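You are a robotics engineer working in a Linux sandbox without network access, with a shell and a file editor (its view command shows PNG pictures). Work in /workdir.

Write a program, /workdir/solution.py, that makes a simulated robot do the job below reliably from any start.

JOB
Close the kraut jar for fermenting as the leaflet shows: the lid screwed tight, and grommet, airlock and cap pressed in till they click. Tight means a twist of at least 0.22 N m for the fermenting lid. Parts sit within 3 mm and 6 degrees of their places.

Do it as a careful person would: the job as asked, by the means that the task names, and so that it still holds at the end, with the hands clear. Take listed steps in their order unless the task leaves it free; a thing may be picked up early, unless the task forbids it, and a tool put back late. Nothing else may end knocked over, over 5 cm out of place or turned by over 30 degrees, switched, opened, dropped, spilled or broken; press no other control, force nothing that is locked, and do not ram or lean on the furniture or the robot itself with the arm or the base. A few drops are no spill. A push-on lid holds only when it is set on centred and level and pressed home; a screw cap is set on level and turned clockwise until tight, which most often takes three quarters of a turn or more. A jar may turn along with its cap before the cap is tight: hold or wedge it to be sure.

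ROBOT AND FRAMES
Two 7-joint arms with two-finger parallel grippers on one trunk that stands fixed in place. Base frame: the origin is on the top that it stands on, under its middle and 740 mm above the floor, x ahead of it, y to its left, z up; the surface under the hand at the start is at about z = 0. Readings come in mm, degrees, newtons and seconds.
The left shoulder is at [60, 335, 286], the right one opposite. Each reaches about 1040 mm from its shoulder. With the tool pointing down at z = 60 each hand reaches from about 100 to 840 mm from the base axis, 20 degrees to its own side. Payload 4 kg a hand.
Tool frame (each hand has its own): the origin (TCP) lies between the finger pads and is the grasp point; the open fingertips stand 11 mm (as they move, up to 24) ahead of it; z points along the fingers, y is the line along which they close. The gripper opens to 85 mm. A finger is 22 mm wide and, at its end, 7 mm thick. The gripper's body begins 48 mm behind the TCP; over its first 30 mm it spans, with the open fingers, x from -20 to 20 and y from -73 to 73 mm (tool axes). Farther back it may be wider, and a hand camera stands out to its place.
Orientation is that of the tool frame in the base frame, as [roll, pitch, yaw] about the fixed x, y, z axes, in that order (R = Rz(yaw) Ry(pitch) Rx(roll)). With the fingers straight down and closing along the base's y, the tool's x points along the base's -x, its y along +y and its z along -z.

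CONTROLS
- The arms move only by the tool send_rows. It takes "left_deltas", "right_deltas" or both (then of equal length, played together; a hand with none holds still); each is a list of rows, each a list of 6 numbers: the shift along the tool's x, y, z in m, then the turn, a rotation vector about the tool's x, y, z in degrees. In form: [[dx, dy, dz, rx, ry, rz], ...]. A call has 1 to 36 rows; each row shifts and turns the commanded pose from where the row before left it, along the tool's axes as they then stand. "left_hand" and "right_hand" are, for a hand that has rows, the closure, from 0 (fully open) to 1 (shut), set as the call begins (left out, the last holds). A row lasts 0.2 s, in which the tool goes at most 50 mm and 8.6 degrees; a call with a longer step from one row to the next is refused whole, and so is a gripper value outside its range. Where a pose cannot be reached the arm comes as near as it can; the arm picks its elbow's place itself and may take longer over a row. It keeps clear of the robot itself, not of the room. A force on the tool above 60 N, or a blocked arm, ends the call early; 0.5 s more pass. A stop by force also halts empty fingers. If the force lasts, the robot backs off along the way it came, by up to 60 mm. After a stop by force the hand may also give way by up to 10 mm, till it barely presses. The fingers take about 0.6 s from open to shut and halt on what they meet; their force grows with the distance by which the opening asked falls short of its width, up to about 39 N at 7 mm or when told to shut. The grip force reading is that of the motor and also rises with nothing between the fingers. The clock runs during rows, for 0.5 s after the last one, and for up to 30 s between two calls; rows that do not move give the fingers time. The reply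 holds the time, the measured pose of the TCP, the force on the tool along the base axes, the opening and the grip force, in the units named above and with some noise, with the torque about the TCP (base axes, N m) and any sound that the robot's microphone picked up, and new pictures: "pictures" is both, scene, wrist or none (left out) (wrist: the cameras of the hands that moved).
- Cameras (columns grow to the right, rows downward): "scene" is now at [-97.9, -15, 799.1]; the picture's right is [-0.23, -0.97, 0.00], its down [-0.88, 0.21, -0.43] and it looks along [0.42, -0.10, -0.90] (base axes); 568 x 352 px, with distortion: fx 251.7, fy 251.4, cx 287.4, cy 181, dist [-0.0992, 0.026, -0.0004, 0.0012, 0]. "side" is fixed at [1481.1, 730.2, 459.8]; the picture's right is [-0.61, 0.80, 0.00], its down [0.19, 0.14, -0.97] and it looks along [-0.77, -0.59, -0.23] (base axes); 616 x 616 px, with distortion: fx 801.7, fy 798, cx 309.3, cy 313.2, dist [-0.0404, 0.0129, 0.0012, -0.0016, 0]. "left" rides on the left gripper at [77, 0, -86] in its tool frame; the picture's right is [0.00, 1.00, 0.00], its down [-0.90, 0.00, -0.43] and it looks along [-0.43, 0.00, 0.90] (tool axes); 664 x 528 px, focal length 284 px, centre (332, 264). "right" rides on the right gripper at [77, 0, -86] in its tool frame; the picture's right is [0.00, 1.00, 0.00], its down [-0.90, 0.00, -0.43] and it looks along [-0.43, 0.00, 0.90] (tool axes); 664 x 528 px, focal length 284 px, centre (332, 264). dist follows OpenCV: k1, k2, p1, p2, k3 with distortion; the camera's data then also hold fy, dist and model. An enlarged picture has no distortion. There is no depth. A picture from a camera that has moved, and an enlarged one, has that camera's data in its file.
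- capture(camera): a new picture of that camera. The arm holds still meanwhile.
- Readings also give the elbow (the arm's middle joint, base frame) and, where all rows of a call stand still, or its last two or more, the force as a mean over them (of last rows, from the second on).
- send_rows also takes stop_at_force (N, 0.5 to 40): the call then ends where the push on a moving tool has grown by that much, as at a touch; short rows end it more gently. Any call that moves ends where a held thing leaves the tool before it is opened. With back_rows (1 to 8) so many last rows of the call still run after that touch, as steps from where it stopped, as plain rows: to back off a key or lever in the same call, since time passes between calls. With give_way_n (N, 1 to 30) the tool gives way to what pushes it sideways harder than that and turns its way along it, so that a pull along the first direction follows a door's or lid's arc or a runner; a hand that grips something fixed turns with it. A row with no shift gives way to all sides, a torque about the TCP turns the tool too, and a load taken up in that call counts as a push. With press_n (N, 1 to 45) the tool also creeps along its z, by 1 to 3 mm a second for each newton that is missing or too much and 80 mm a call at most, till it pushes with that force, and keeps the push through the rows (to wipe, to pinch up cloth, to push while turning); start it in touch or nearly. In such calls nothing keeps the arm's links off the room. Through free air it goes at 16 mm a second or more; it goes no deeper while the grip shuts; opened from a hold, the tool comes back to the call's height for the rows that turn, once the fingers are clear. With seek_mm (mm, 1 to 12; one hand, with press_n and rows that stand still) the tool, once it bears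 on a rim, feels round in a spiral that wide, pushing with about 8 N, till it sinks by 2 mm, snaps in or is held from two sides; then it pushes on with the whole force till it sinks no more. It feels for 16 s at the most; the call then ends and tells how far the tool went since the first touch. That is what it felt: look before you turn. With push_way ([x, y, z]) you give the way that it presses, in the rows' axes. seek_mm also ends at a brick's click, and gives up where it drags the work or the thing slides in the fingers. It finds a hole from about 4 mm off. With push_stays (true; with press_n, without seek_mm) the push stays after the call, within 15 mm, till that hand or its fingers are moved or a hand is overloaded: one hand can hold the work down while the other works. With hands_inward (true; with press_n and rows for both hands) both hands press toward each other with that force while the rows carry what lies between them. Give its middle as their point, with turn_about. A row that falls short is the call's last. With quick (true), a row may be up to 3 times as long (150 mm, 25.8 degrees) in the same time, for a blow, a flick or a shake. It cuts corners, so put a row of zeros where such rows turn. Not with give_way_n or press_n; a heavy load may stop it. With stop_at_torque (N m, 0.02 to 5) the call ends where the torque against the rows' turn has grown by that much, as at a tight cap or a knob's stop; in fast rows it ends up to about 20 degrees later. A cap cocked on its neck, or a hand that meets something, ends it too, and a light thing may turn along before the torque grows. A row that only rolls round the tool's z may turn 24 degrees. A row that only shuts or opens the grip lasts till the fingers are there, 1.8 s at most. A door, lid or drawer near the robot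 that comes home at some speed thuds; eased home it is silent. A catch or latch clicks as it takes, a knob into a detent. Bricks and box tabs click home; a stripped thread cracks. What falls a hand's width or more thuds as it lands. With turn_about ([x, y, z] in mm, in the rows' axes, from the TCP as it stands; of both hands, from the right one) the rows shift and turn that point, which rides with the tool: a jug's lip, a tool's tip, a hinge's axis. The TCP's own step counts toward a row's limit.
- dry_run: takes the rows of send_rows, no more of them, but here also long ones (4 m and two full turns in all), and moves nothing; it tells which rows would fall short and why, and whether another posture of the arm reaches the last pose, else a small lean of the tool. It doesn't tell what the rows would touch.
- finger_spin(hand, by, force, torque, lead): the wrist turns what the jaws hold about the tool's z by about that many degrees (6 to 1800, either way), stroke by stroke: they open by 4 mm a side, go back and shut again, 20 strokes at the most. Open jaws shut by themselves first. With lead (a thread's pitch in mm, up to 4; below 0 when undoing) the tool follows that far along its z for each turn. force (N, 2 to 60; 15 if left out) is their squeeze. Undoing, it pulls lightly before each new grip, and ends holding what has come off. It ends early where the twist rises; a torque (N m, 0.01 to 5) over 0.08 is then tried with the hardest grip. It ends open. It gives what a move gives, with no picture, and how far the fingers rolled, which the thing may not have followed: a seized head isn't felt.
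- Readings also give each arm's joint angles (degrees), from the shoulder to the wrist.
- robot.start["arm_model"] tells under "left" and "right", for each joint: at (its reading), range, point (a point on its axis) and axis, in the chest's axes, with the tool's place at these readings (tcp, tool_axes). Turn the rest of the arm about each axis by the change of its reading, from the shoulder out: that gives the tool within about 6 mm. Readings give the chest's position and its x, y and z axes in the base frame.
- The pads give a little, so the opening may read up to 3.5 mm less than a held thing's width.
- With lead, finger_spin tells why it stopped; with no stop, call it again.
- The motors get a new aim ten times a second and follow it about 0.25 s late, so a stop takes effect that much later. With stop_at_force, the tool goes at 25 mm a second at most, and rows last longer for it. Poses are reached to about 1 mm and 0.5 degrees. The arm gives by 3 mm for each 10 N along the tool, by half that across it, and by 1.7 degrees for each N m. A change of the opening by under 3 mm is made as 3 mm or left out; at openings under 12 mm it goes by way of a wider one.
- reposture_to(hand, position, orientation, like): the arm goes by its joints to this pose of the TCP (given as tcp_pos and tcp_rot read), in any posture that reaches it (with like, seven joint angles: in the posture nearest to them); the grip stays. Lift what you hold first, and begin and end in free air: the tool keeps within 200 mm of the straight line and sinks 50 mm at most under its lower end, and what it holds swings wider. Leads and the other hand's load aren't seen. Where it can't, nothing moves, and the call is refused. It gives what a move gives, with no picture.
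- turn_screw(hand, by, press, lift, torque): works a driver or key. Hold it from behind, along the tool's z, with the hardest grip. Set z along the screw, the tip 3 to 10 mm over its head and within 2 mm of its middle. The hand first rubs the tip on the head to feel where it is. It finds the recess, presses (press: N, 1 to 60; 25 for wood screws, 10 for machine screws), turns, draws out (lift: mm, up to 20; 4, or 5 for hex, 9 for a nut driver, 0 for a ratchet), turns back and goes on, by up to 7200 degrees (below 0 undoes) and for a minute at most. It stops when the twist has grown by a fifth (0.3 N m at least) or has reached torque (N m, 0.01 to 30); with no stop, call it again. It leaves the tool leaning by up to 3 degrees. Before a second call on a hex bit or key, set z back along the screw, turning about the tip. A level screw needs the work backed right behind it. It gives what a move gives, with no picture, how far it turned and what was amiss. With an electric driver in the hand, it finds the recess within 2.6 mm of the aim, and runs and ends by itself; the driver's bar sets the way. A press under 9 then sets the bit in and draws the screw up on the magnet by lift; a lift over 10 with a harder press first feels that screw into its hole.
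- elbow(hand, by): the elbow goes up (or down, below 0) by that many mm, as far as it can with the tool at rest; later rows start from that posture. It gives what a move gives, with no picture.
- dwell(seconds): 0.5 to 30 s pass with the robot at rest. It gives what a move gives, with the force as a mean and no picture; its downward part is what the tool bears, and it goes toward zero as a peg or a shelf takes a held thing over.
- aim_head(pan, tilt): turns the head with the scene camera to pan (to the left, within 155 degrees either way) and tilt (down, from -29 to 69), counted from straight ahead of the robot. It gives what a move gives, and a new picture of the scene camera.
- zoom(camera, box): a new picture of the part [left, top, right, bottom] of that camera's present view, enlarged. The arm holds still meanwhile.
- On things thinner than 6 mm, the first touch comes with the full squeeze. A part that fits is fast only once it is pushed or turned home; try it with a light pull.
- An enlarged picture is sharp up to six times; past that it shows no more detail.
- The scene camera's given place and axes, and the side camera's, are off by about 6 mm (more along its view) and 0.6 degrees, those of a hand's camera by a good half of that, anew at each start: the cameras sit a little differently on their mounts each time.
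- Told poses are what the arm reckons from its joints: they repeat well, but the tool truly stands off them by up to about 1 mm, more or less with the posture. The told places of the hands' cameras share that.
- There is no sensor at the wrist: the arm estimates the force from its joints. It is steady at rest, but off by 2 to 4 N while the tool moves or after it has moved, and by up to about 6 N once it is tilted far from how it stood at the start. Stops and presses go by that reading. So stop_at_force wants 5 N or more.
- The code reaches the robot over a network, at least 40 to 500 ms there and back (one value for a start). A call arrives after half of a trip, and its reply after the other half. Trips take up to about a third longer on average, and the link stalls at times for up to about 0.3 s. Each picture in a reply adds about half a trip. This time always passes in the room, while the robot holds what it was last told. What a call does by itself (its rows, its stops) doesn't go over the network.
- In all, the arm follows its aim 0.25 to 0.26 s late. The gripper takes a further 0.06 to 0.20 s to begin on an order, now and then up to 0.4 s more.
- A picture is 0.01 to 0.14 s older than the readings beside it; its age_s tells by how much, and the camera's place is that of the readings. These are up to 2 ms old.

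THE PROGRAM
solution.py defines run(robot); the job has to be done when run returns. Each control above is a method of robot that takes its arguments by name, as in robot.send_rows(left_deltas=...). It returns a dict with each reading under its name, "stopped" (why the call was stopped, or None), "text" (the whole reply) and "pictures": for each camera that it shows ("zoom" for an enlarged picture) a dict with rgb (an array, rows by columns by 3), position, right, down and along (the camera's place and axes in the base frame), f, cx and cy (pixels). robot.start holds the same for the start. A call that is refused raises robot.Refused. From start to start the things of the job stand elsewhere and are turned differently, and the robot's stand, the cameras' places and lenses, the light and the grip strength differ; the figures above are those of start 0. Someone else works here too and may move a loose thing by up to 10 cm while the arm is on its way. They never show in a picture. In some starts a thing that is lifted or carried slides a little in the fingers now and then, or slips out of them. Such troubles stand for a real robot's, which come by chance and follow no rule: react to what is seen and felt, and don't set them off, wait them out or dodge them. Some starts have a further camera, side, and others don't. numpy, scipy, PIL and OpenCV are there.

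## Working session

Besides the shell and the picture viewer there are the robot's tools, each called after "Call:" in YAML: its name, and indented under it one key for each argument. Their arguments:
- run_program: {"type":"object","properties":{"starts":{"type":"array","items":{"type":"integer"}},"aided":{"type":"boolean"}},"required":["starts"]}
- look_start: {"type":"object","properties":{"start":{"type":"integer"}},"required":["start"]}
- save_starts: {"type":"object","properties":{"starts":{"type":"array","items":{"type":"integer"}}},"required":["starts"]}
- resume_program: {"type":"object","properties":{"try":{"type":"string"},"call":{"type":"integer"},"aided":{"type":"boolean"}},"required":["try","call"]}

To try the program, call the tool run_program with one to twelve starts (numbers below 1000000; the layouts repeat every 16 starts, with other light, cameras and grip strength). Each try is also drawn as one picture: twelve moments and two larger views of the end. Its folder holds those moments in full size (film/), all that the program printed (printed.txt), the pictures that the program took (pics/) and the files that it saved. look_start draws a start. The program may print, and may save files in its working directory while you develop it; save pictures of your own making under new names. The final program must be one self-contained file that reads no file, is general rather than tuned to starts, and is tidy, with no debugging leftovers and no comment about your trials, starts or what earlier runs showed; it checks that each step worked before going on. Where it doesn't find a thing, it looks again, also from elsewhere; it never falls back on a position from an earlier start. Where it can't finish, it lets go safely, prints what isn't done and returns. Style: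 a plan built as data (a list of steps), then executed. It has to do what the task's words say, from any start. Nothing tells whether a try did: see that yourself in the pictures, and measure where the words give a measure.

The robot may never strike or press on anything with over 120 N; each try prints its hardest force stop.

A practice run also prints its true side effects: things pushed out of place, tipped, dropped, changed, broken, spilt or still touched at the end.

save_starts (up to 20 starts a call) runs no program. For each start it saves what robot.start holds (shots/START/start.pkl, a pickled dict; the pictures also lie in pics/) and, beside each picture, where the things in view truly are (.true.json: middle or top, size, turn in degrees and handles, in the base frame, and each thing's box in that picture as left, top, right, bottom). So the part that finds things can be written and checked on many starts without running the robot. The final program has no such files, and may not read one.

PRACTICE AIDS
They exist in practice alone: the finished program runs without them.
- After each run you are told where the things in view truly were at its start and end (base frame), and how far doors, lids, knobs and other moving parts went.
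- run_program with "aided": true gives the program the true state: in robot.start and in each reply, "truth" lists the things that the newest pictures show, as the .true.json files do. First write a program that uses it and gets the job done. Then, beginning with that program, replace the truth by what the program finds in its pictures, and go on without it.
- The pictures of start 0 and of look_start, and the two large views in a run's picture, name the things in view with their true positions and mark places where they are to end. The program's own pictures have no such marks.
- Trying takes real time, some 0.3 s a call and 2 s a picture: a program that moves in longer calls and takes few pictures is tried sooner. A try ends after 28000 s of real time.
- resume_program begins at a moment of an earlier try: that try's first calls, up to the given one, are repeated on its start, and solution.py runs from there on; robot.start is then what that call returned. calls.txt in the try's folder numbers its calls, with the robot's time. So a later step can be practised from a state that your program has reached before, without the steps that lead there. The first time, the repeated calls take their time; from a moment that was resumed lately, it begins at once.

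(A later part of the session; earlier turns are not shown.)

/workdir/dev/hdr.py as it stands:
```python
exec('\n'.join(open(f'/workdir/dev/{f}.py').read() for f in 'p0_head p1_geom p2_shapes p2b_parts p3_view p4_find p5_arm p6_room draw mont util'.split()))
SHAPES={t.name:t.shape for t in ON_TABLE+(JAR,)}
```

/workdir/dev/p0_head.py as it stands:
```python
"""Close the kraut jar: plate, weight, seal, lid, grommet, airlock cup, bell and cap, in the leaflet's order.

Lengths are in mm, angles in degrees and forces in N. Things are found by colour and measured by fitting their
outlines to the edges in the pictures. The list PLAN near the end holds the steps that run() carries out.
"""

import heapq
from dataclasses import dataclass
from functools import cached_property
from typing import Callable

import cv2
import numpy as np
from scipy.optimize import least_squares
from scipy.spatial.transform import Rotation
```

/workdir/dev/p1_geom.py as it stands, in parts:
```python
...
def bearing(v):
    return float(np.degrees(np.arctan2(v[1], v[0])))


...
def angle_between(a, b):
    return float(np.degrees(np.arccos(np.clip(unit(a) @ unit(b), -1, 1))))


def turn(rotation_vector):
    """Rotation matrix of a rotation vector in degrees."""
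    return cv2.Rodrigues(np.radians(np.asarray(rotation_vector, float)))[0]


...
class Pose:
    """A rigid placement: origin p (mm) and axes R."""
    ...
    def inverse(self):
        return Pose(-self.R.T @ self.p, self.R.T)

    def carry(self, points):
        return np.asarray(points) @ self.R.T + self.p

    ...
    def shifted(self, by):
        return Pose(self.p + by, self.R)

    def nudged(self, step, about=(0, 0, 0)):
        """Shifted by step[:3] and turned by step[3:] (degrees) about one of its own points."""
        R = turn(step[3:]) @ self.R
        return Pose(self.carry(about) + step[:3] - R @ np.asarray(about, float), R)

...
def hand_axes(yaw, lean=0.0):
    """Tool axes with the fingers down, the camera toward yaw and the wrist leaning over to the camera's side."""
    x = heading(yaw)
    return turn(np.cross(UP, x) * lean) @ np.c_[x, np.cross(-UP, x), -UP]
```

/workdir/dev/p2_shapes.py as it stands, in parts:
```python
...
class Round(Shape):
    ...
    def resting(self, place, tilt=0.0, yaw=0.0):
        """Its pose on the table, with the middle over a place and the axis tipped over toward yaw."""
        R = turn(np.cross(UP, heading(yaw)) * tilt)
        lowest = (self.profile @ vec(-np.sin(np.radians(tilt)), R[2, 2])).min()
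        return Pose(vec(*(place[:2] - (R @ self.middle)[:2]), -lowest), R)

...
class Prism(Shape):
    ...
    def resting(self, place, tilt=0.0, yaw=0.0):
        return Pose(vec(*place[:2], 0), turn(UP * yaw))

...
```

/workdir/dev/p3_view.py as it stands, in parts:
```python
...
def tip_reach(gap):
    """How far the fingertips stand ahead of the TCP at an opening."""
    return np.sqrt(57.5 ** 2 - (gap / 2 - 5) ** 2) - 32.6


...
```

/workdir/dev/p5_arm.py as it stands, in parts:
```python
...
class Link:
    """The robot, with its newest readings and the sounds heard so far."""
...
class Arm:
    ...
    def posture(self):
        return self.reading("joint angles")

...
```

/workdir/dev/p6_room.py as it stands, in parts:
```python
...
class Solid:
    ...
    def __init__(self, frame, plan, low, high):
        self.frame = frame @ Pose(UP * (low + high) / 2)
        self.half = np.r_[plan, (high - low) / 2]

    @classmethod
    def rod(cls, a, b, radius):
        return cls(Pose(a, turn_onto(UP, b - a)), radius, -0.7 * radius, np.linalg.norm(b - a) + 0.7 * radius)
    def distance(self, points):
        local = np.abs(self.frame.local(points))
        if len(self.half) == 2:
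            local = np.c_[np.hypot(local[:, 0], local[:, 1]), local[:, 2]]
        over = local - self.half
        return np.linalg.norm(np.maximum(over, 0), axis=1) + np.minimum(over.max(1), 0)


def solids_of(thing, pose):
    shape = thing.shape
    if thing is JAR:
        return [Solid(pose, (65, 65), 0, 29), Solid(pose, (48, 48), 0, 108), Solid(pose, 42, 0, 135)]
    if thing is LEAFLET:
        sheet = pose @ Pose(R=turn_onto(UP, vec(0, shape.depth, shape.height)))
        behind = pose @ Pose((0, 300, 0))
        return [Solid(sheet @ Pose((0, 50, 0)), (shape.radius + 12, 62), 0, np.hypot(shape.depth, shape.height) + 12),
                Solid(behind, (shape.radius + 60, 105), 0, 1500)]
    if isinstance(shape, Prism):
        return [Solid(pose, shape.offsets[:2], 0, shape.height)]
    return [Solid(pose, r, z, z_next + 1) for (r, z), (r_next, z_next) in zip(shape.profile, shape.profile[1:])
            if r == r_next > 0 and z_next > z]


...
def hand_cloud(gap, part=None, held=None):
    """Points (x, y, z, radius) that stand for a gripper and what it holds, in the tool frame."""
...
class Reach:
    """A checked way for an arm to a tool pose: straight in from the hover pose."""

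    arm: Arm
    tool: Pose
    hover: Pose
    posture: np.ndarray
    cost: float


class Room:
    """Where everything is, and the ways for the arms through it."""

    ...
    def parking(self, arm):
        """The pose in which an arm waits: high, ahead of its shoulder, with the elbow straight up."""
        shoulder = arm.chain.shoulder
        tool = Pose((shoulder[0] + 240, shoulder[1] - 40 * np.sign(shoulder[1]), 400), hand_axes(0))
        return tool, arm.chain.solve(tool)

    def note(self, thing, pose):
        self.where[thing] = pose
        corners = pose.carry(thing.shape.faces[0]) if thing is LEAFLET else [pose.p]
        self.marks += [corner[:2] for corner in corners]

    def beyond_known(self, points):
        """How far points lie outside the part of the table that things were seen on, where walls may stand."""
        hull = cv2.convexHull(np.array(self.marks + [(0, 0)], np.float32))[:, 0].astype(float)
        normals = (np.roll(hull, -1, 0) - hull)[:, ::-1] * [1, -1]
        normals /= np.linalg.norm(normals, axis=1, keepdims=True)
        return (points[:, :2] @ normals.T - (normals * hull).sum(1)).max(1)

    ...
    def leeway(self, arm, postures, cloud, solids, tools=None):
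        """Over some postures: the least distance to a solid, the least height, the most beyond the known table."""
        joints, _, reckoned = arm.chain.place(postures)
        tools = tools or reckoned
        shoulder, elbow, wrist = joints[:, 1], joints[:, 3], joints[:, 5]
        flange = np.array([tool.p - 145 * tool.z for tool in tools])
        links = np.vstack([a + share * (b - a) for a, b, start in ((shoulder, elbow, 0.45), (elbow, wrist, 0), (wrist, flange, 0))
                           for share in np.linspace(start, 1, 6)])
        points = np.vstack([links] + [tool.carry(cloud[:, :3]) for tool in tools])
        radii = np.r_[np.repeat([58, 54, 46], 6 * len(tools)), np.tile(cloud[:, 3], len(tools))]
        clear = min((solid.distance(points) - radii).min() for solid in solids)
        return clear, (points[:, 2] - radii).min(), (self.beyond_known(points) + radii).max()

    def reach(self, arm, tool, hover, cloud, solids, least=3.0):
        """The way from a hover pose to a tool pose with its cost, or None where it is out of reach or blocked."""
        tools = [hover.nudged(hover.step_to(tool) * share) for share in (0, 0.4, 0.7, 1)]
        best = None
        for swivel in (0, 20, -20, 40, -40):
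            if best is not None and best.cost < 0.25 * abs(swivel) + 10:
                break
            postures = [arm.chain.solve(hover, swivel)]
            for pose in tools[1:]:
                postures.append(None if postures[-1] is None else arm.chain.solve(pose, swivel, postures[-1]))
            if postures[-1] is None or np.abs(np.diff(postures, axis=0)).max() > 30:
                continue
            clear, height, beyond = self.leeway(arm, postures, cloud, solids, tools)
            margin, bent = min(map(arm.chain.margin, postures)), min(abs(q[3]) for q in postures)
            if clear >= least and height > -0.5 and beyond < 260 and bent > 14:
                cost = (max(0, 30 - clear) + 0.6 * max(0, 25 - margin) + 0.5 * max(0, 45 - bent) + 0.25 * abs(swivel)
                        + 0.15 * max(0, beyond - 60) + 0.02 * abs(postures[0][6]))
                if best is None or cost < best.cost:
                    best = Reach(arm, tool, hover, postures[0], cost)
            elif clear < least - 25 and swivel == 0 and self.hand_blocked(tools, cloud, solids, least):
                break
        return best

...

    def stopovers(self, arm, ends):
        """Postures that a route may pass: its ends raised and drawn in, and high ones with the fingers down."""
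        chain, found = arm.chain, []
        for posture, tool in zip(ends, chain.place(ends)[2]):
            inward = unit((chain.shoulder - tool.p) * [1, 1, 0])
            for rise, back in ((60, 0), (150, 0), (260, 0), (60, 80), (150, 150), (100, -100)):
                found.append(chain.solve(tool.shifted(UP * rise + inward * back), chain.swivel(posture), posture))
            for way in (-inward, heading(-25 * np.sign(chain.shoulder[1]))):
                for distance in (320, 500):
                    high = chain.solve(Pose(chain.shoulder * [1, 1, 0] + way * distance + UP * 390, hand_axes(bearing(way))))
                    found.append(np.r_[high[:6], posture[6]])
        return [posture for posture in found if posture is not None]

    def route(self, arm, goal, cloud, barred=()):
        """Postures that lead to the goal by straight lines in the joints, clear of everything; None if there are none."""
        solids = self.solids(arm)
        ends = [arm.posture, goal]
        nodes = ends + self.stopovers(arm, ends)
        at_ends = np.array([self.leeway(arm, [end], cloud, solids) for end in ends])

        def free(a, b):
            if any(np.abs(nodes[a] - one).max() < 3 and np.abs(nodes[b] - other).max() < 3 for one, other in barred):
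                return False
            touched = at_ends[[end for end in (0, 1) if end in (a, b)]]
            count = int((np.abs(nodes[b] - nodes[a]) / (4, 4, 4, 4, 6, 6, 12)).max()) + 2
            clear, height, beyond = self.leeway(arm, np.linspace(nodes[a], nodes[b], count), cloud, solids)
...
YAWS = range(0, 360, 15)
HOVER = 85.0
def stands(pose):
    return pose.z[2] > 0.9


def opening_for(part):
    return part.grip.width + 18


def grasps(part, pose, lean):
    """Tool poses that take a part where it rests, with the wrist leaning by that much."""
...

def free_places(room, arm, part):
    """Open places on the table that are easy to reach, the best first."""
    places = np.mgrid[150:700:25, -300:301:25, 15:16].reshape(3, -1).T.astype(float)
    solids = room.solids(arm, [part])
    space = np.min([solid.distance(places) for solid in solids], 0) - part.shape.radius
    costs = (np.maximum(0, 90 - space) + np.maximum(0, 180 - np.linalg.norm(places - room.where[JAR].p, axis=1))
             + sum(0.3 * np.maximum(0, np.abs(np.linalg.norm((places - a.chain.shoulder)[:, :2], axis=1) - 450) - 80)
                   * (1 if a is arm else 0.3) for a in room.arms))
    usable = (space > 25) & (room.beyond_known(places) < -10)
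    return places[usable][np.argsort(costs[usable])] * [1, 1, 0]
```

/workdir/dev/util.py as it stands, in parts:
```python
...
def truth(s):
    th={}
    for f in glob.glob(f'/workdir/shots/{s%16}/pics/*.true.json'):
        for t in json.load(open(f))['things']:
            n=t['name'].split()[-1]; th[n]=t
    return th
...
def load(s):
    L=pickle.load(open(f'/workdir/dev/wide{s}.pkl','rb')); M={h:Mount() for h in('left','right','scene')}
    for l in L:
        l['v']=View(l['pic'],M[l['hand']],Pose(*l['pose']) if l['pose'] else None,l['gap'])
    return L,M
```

```bash
cd /workdir/dev; df -h /workdir | tail -1; python - <<'EOF'
import re
s=open('p6_room.py').read()
# faster distances
s=s.replace('''        self.half = np.r_[plan, (high - low) / 2]

''','''        self.half = np.r_[plan, (high - low) / 2]
        self.extent = np.abs(self.frame.R) @ self.half[[0, -2, -1]]

''')
s=s.replace('''def solids_of(thing, pose):''','''def clearance(solids, points, radii=0.0, enough=40.0):
    """The least distance between solids and balls, counted up to what is enough."""
    low, high = points.min(0) - np.max(radii) - enough, points.max(0) + np.max(radii) + enough
    near = [s for s in solids if (s.frame.p + s.extent > low).all() and (s.frame.p - s.extent < high).all()]
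    return min([enough] + [(solid.distance(points) - radii).min() for solid in near])


def solids_of(thing, pose):''')
old=s[s.index("        points = np.vstack([links] +"):s.index("    def reach(self")]
s=s.replace(old,'''        hand = np.vstack([tool.carry(cloud[:, :3]) for tool in tools])
        bodies = (links, np.repeat([58, 54, 46], 6 * len(tools))), (hand, np.tile(cloud[:, 3], len(tools)))
        return (min(clearance(solids, points, radii) for points, radii in bodies),
                min((points[:, 2] - radii).min() for points, radii in bodies),
                max((self.beyond_known(points) + radii).max() for points, radii in bodies))

''')
s=s.replace('''        best = None
        for swivel in (0, 20, -20, 40, -40):
            if best is not None and best.cost < 0.25 * abs(swivel) + 10:
                break
''','''        hand, radii = np.vstack([pose.carry(cloud[:, :3]) for pose in tools]), np.tile(cloud[:, 3], len(tools))
        hand_clear, best = clearance(solids, hand, radii), None
        if hand_clear < least or (hand[:, 2] - radii).min() < -0.5:
            return None
        for swivel in (0, 20, -20, 40, -40):
            if best is not None and best.cost < 0.25 * abs(swivel) + 10 + max(0, 30 - hand_clear):
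                break
''')
s=s.replace('''            clear, height, beyond = self.leeway(arm, postures, cloud, solids, tools)
''','''            clear, height, beyond = self.leeway(arm, postures, cloud[::9], solids, tools)
''')
old=s[s.index("            if clear >= least and height > -0.5"):s.index("    def stopovers")]
s=s.replace(old,'''            if clear >= least and height > -0.5 and beyond < 260 and bent > 14:
                cost = (max(0, 30 - min(clear, hand_clear)) + 0.6 * max(0, 25 - margin) + 0.5 * max(0, 45 - bent)
                        + 0.25 * abs(swivel) + 0.15 * max(0, beyond - 60) + 0.02 * abs(postures[0][6]))
                if best is None or cost < best.cost:
                    best = Reach(arm, tool, hover, postures[0], cost)
        return best

''')
s=s.replace('''    def route(self, arm, goal, cloud, barred=()):
        """Postures that lead to the goal by straight lines in the joints, clear of everything; None if there are none."""
        solids = self.solids(arm)
        ends = [arm.posture, goal]
''','''    def route(self, arm, start, goal, cloud, skip=(), barred=()):
        """Postures that lead to the goal by straight lines in the joints, clear of everything; None if there are none."""
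        solids = self.solids(arm, skip)
        ends = [start, goal]
''')
s=s.replace('''    cost: float


class Room''','''    cost: float
    opening: float = 85.0


class Room''')
s=s[:s.index('def opening_for')]+'''def grasps(part, pose, lean, roll, opening):
    """Tool poses that take a part where it rests. The wrist leans along the fingers' width; round a lying part it rolls."""
    grip = part.grip
    point = pose.carry(UP * grip.level)
    depth = grip.bite if stands(pose) else min(12.0, point[2] - 3.5)
    for yaw in YAWS if stands(pose) else bearing(pose.z) + vec(0, 180):
        R = turn(pose.z * roll) @ hand_axes(yaw, lean)
        aside = -11 * R[2, 0]
        bite = (depth - (11 - abs(aside)) * abs(R[2, 0]) - (opening / 2 + 7) * abs(R[2, 1])) / -R[2, 2]
        for beside in {grip.beside, -grip.beside} if bite > 2 else ():
            yield Pose(point - R @ vec(aside, beside, tip_reach(grip.width) - bite), R)


def ways_to_take(room, part, leans, slack=18.0):
    """All checked reaches for a part, the best first; slack is the play between it and the open fingers."""
    pose, opening, found = room.where[part], part.grip.width + slack, []
    cloud, skip = hand_cloud(opening), [part] + (room.stack if pose.p[2] > 60 else [])
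    rolls = (0,) if stands(pose) or slack > 10 else (0, 22, -22)
    for arm in room.arms:
        solids = room.solids(arm, skip)
        for lean, roll in product(leans, rolls):
            for tool in grasps(part, pose, lean, roll, opening):
                reach = room.reach(arm, tool, tool.shifted(-HOVER * tool.z), cloud, solids)
                if reach is not None:
                    sight = np.linspace(reach.hover.carry((77, 0, -86)), pose.carry(part.shape.middle), 20)
                    reach.cost += max(0, 25 - clearance(solids, sight)) + 0.015 * np.abs(reach.posture - arm.posture).sum()
                    reach.cost += (0.6 if stands(pose) else 0.15) * abs(lean) + 0.5 * abs(roll)
                    reach.opening = opening
                    found.append(reach)
    return sorted(found, key=lambda reach: reach.cost)


def way_to_put(room, arm, start, part, held, goal, rise):
    """The best reach with a clear route that brings a held part down to a goal, which may turn about the upright."""
    from_above = (goal @ held.inverse()).z[2] < -0.85
    solids = room.solids(arm, [part] + (room.stack if from_above and goal.p[2] > 60 else []))
    cloud, found = hand_cloud(part.grip.width + 10), []
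    for yaw in YAWS:
        placed = goal.nudged(np.r_[0, 0, 0, UP * yaw], part.shape.middle)
        tool = placed @ held.inverse()
        reach = room.reach(arm, tool, tool.shifted(UP * rise), cloud, solids)
        if reach is not None:
            reach.cost += 0.02 * np.abs(reach.posture - start).sum()
            found.append(reach)
    laden = hand_cloud(part.grip.width, part, held)
    return next((reach for reach in sorted(found, key=lambda reach: reach.cost)[:5]
                 if room.route(arm, start, reach.posture, laden, [part])
                 and room.route(arm, reach.posture, room.parking(arm)[1], cloud, [part])), None)


'''+s[s.index('def free_places'):]
open('p6_room.py','w').write(s)
s=open('p0_head.py').read()
s=s.replace("from typing","from itertools import product\nfrom typing")
open('p0_head.py','w').write(s)
EOF
cat > t7.py <<'EOF'
exec(open('/workdir/dev/hdr.py').read())
class Fake:
    def __init__(s,n): s.start=pickle.load(open(f'/workdir/shots/{n}/start.pkl','rb'))
HOME=dict(plate=85,weight=116,seal=126,lid=122,grommet=150,cup=150,bell=200,cap=210.5)
def setq(arm,q): arm.link.readings[arm.side+'_joint angles']=q
for s in map(int,sys.argv[1:]):
    link=Link(Fake(s)); arms=[Arm(link,h) for h in('right','left')]; room=Room(arms); T=truth(s)
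    for th in ON_TABLE+(JAR,):
        t=T[th.name]; room.note(th,th.shape.resting(np.array(t['centre']),th.tilts[0],t['yaw']-114.6*(th is CUP)))
    if 'leaflet' in T: t=T['leaflet']; room.note(LEAFLET,Pose([*t['centre'][:2],0],turn([0,0,t['yaw']]))@Pose((0,-95,0)))
    for a in arms: setq(a,room.parking(a)[1])
    print('==',s)
    J=room.where[JAR].p
    for th in (PLATE,WEIGHT,SEAL,LID,GROMMET,CUP,BELL,CAP):
        t0=time.time(); pose=room.where[th]; best=None
        for slack,leans,direct in ((18,(0,15,-15) if th is not CUP else (0,20,-20,40,-40),1),(18,(30,-30,45,-45),0),(8,(0,15,-15),1),(8,(30,-30,45,-45),0)):
            W=ways_to_take(room,th,leans,slack)
            if th is CUP and direct: W=[w for w in W if (w.tool.inverse()@pose).z[2]<.1]
            for k,w in enumerate(W[:6]):
                held=w.tool.inverse()@pose
                if not room.route(w.arm,w.arm.posture,w.posture,hand_cloud(w.opening)): continue
                goal=Pose(J+UP*HOME[th.name]) if direct else th.shape.resting(free_places(room,w.arm,th)[0],th.tilts[0])
                p=way_to_put(room,w.arm,w.posture,th,held,goal,60)
                if p: best=w,p; break
            if best: break
        room.where[th]=Pose(J+UP*dict(HOME,weight=89,bell=185)[th.name]); room.stack.append(th)
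        if not best: print('  ',th.name,'NO WAY'); continue
        a=w.arm; ln=angle_between(-UP,w.tool.z)
        if w.cost>22 or p.cost>15 or not direct or th is CUP or ln>1 or k: print('   %-8s %-5s #%d slack %d take %.0f lean %.0f put %.0f'%(th.name,a.side,k,slack,w.cost,ln,p.cost),'%.1fs'%(time.time()-t0),'' if direct else goal.p,p.posture.round() if th is CUP else '')
EOF
(python t7.py 0 1 2 3 4 5 6 7 > /tmp/a.txt 2>&1 &  python t7.py 8 9 10 11 12 13 14 15 > /tmp/b.txt 2>&1; wait); cat /tmp/a.txt /tmp/b.txt | cut -c1-150
```

```text
/dev/vda        252G  2.4G   79G   3% /
== 0
   cup      left  #0 slack 18 take 3 lean 0 put 24 2.2s  [ 11.  51.   0. 107.  98. -93. -21.]
   bell     left  #0 slack 18 take 22 lean 15 put 4 0.7s  
== 1
   plate    left  #0 slack 18 take 16 lean 15 put 4 0.5s  
   cup NO WAY
   bell     right #0 slack 18 take 26 lean 15 put 4 0.6s  
== 2
   weight   right #0 slack 18 take 21 lean 15 put 2 0.6s  
   lid      right #0 slack 18 take 12 lean 15 put 2 0.6s  
   cup      right #0 slack 18 take 12 lean 0 put 22 0.7s  [  81.   48.   -0.  120. -108.  -94.   11.]
   bell     right #0 slack 18 take 29 lean 15 put 3 0.8s  
== 3
   lid      right #0 slack 18 take 18 lean 15 put 3 0.8s  
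   cup      right #0 slack 18 take 5 lean 0 put 25 1.0s  [ -2.  48.  -0. 122. 108. -93.  -9.]
   bell     right #0 slack 18 take 22 lean 15 put 3 0.6s  
== 4
   lid      right #0 slack 18 take 16 lean 15 put 3 0.2s  
   cup      right #0 slack 18 take 23 lean 0 put 24 0.8s  [ 79.  48.  -0. 124. -94. -91.   8.]
   cap      right #0 slack 18 take 12 lean 15 put 3 0.4s  
== 5
   weight   left  #0 slack 18 take 23 lean 0 put 2 0.5s  
   grommet NO WAY
   cup      left  #0 slack 18 take 9 lean 20 put 24 1.1s  [  78.   38.    0.  106. -107.  -78.   37.]
== 6
   weight   right #0 slack 18 take 13 lean 15 put 2 0.5s  
   lid      right #0 slack 18 take 21 lean 15 put 3 0.3s  
   cup      left  #0 slack 8 take 29 lean 0 put 16 0.3s  [ 81.  51.   0. 108.  83.  93.  21.]
   bell     right #0 slack 18 take 14 lean 15 put 4 0.5s  
== 7
   weight   left  #0 slack 18 take 15 lean 15 put 3 0.4s  
   lid      left  #0 slack 18 take 13 lean 15 put 2 0.3s  
   cup      left  #0 slack 18 take 16 lean 0 put 17 0.3s  [ 81.  49.   0. 115.  89.  90.  15.]
   bell     right #0 slack 18 take 20 lean 15 put 4 0.7s  
== 8
   plate    right #0 slack 18 take 12 lean 15 put 2 0.5s  
   weight   right #0 slack 18 take 11 lean 15 put 1 0.4s  
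   lid      right #0 slack 18 take 11 lean 15 put 3 0.2s  
   cup      left  #0 slack 18 take 3 lean 0 put 18 0.3s  [ 88.  52.   0. 105.  81.  94.  23.]
   bell     right #0 slack 18 take 21 lean 15 put 2 0.7s  
   cap      left  #0 slack 18 take 18 lean 15 put 4 0.4s  
== 9
   lid      right #0 slack 18 take 23 lean 30 put 4 0.5s [200. 200.  -0.] 
   grommet NO WAY
   cup      right #0 slack 18 take 14 lean 0 put 21 0.2s  [  80.   51.   -0.  108. -100.  -94.   21.]
   bell     left  #0 slack 18 take 13 lean 15 put 2 0.8s  
   cap      left  #0 slack 18 take 25 lean 15 put 3 1.1s  
== 10
   plate    right #0 slack 18 take 12 lean 15 put 3 0.2s  
   cup      left  #0 slack 18 take 7 lean 0 put 18 0.2s  [ 81.  50.   0. 113.  87.  91.  17.]
   cap      left  #0 slack 18 take 13 lean 15 put 3 0.5s  
== 11
   lid      left  #0 slack 18 take 13 lean 15 put 2 0.2s  
   cup      left  #0 slack 18 take 10 lean 0 put 19 0.4s  [ 81.  49.   0. 120. -87. -89.  12.]
== 12
   cup      left  #0 slack 18 take 3 lean 0 put 20 0.9s  [ 81.  48.   0. 121. -86. -89.  11.]
   bell     right #0 slack 18 take 12 lean 15 put 2 0.8s  
   cap      right #0 slack 18 take 15 lean 15 put 3 0.9s  
== 13
   weight   left  #0 slack 18 take 23 lean 15 put 3 0.4s  
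   lid      right #0 slack 18 take 11 lean 15 put 2 0.3s  
   cup      right #0 slack 18 take 22 lean 0 put 19 0.3s  [ 80.  50.  -0. 110. -98. -93.  19.]
   bell     left  #0 slack 18 take 14 lean 15 put 3 0.5s  
   cap      right #0 slack 18 take 12 lean 15 put 2 0.6s  
== 14
   lid      right #0 slack 18 take 12 lean 15 put 3 0.2s  
   grommet NO WAY
   cup      right #0 slack 18 take 3 lean 0 put 32 4.6s  [   3.   58.    0.   85.  123. -112.  -30.]
   cap      left  #2 slack 18 take 24 lean 15 put 4 2.4s  
== 15
   grommet NO WAY
   cup      right #0 slack 18 take 3 lean 0 put 22 2.3s  [ -8.  48.   0. 125. 102. -91.  -7.]
   bell     left  #0 slack 18 take 42 lean 15 put 4 0.6s  
```

```bash
cd /workdir/dev; python - <<'EOF'
s=open('p6_room.py').read()
s=s.replace("depth = grip.bite if stands(pose) else min(12.0, point[2] - 3.5)","depth = grip.bite if stands(pose) else point[2] - 3.5")
s=s.replace("bite = (depth - (11 - abs(aside)) * abs(R[2, 0]) - (opening / 2 + 7) * abs(R[2, 1])) / -R[2, 2]","bite = min(12, (depth - (11 - abs(aside)) * abs(R[2, 0]) - (opening / 2 + 7) * abs(R[2, 1])) / -R[2, 2])")
s=s.replace("if bite > 2 else","if bite > 0.5 else").replace("(0.6 if stands(pose) else 0.15)","(0.9 if stands(pose) else 0.15)")
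open('p6_room.py','w').write(s)
EOF
(python t7.py 1 5 6 > /tmp/a.txt 2>&1 &  python t7.py 9 14 15 > /tmp/b.txt 2>&1; wait); cat /tmp/a.txt /tmp/b.txt | cut -c1-150; head -c 1500 ../runs/012_start7/printed.txt; ls ../runs/012_start7 ../runs/012_start7/pics | head -30; cat ../runs/012_start7/calls.txt | tail -5
```

```text
== 1
   cup      right #0 slack 8 take 42 lean 22 put 18 0.4s  [ 87.  49.   0. 117.  72.  94.  13.]
   bell     right #0 slack 18 take 30 lean 15 put 4 0.6s  
== 5
   weight   left  #0 slack 18 take 23 lean 0 put 2 0.5s  
   grommet  left  #0 slack 18 take 29 lean 15 put 2 0.8s  
   cup      left  #0 slack 18 take 9 lean 20 put 24 1.1s  [  78.   38.    0.  106. -107.  -78.   37.]
== 6
   lid      right #0 slack 18 take 25 lean 15 put 3 0.2s  
   cup      left  #0 slack 18 take 49 lean 40 put 24 0.3s  [  70.   21.    0.  114. -112.  -52.   59.]
   bell     right #0 slack 18 take 19 lean 15 put 4 0.4s  
== 9
   lid      right #0 slack 18 take 32 lean 30 put 4 0.5s [200. 200.  -0.] 
   grommet  right #0 slack 18 take 39 lean 15 put 2 0.5s  
   cup      right #0 slack 18 take 14 lean 0 put 21 0.3s  [  80.   51.   -0.  108. -100.  -94.   21.]
   bell     left  #0 slack 18 take 17 lean 15 put 2 0.8s  
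   cap      left  #0 slack 18 take 29 lean 15 put 3 1.2s  
== 14
   lid      right #0 slack 18 take 17 lean 15 put 3 0.2s  
   grommet  right #0 slack 18 take 74 lean 30 put 6 1.4s [325. 125.  -0.] 
   cup      right #0 slack 18 take 3 lean 0 put 32 4.7s  [   3.   58.    0.   85.  123. -112.  -30.]
   cap      left  #2 slack 18 take 29 lean 15 put 4 2.3s  
== 15
   grommet  right #0 slack 18 take 23 lean 15 put 3 0.5s  
   cup      right #0 slack 18 take 3 lean 0 put 22 2.1s  [ -8.  48.   0. 125. 102. -91.  -7.]
   bell     left  #0 slack 18 take 46 lean 15 put 4 0.6s  
move [435.8  -0.4 195.1] t 220.9 [435.9, 0.3, 211.9] [121.8, 90.0, 46.9] F [4.9, 2.3, -0.6] T [-0.08, -0.04, -0.85] gap 38.3 44.0 q [6.2, 55.9, 0.5, 133.7, -110.8, 93.9, 8.8] el [407.2, 298.1, 521.9] stopped in row 10 (left hand): the force on the tool changed by as much as was asked; the commanded pose now lies on the row's line, as far along as the tool got
stem z 166.9
  press 8 [435.7, -0.1, 200.6] [3.9, 5.74, 1.25] 38.3
  press 14 [435.5, 0.2, 196.3] [2.43, 7.87, 10.25] 38.3
  press 20 [435.4, 0.4, 196.0] [2.16, 9.09, 18.86] 38.3
  press 28 [435.7, 0.2, 194.9] [2.03, 9.65, 25.29] 38.3
   >> ['heard: snap']
  press 36 [435.8, 0.1, 194.1] [0.97, 11.34, 34.22] 38.3
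grip 0.18 t 230.4 [435.8, 0.2, 194.0] [9.1, 87.7, -66.1] F [3.1, 3.0, 0.2] T [-0.07, -0.07, -0.4] gap 70.0 0.0 q [5.5, 61.3, -0.4, 131.8, -109.6, 96.5, 12.7] el [427.9, 300.2, 488.1] 
move [420.5  58.2 201.6] t 231.4 [420.1, 56.6, 185.6] [52.3, 89.9, -22.8] F [5.2, 0.7, -1.9] T [-0.25, -0.18, -0.69] gap 70.0 0.0 q [-1.4, 61.5, 5.1, 135.0, -99.4, 97.4, 15.6] el [429.8, 344.9, 485.9] 
move [420.5  58.2 301.6] t 232.6 [419.9, 58.4, 302.5] [7.7, 88.0, -67.5] F [3.0, 0.9, -2.1] T [-0.25, -0.15, -0.57] gap 70.0 0.0 q [-1.4, 40.4, 5.8, 138.1, -99.2, 95.5, -1.9] el [333.2, 341.9, 606.0] 
move [ 412.  -116.    48.6] t 250.2 [412.2, -115.9, 48.2] [-180.0, -0.1, -89.8] F [1.2, -0.5, -2.0] T [0.18, 0.13, -0.13] gap 42.5 0.1 q [31.9, 36.1, 1.1, 112.4, -1.0, 31.5, -120.0] el [273.1, -204.0, 626.0] 
grip 1.00 t 251.4 [412.5, -1../runs/012_start7:
calls.txt
film
film.png
log.pkl
pics
printed.txt
solution.py

../runs/012_start7/pics:
134_zoom.json
134_zoom.png
136_left.json
136_left.png
143_left.json
143_left.png
146_left.json
146_left.png
151_zoom.json
151_zoom.png
153_zoom.json
153_zoom.png
161_right.json
161_right.png
164_right.json
164_right.png
166_right.json
166_right.png
169_zoom.json
169_zoom.png
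152 292.4 s send_rows
153 294.0 s send_rows
154 295.5 s send_rows
155 296.7 s send_rows
156 296.8 s zoom
```

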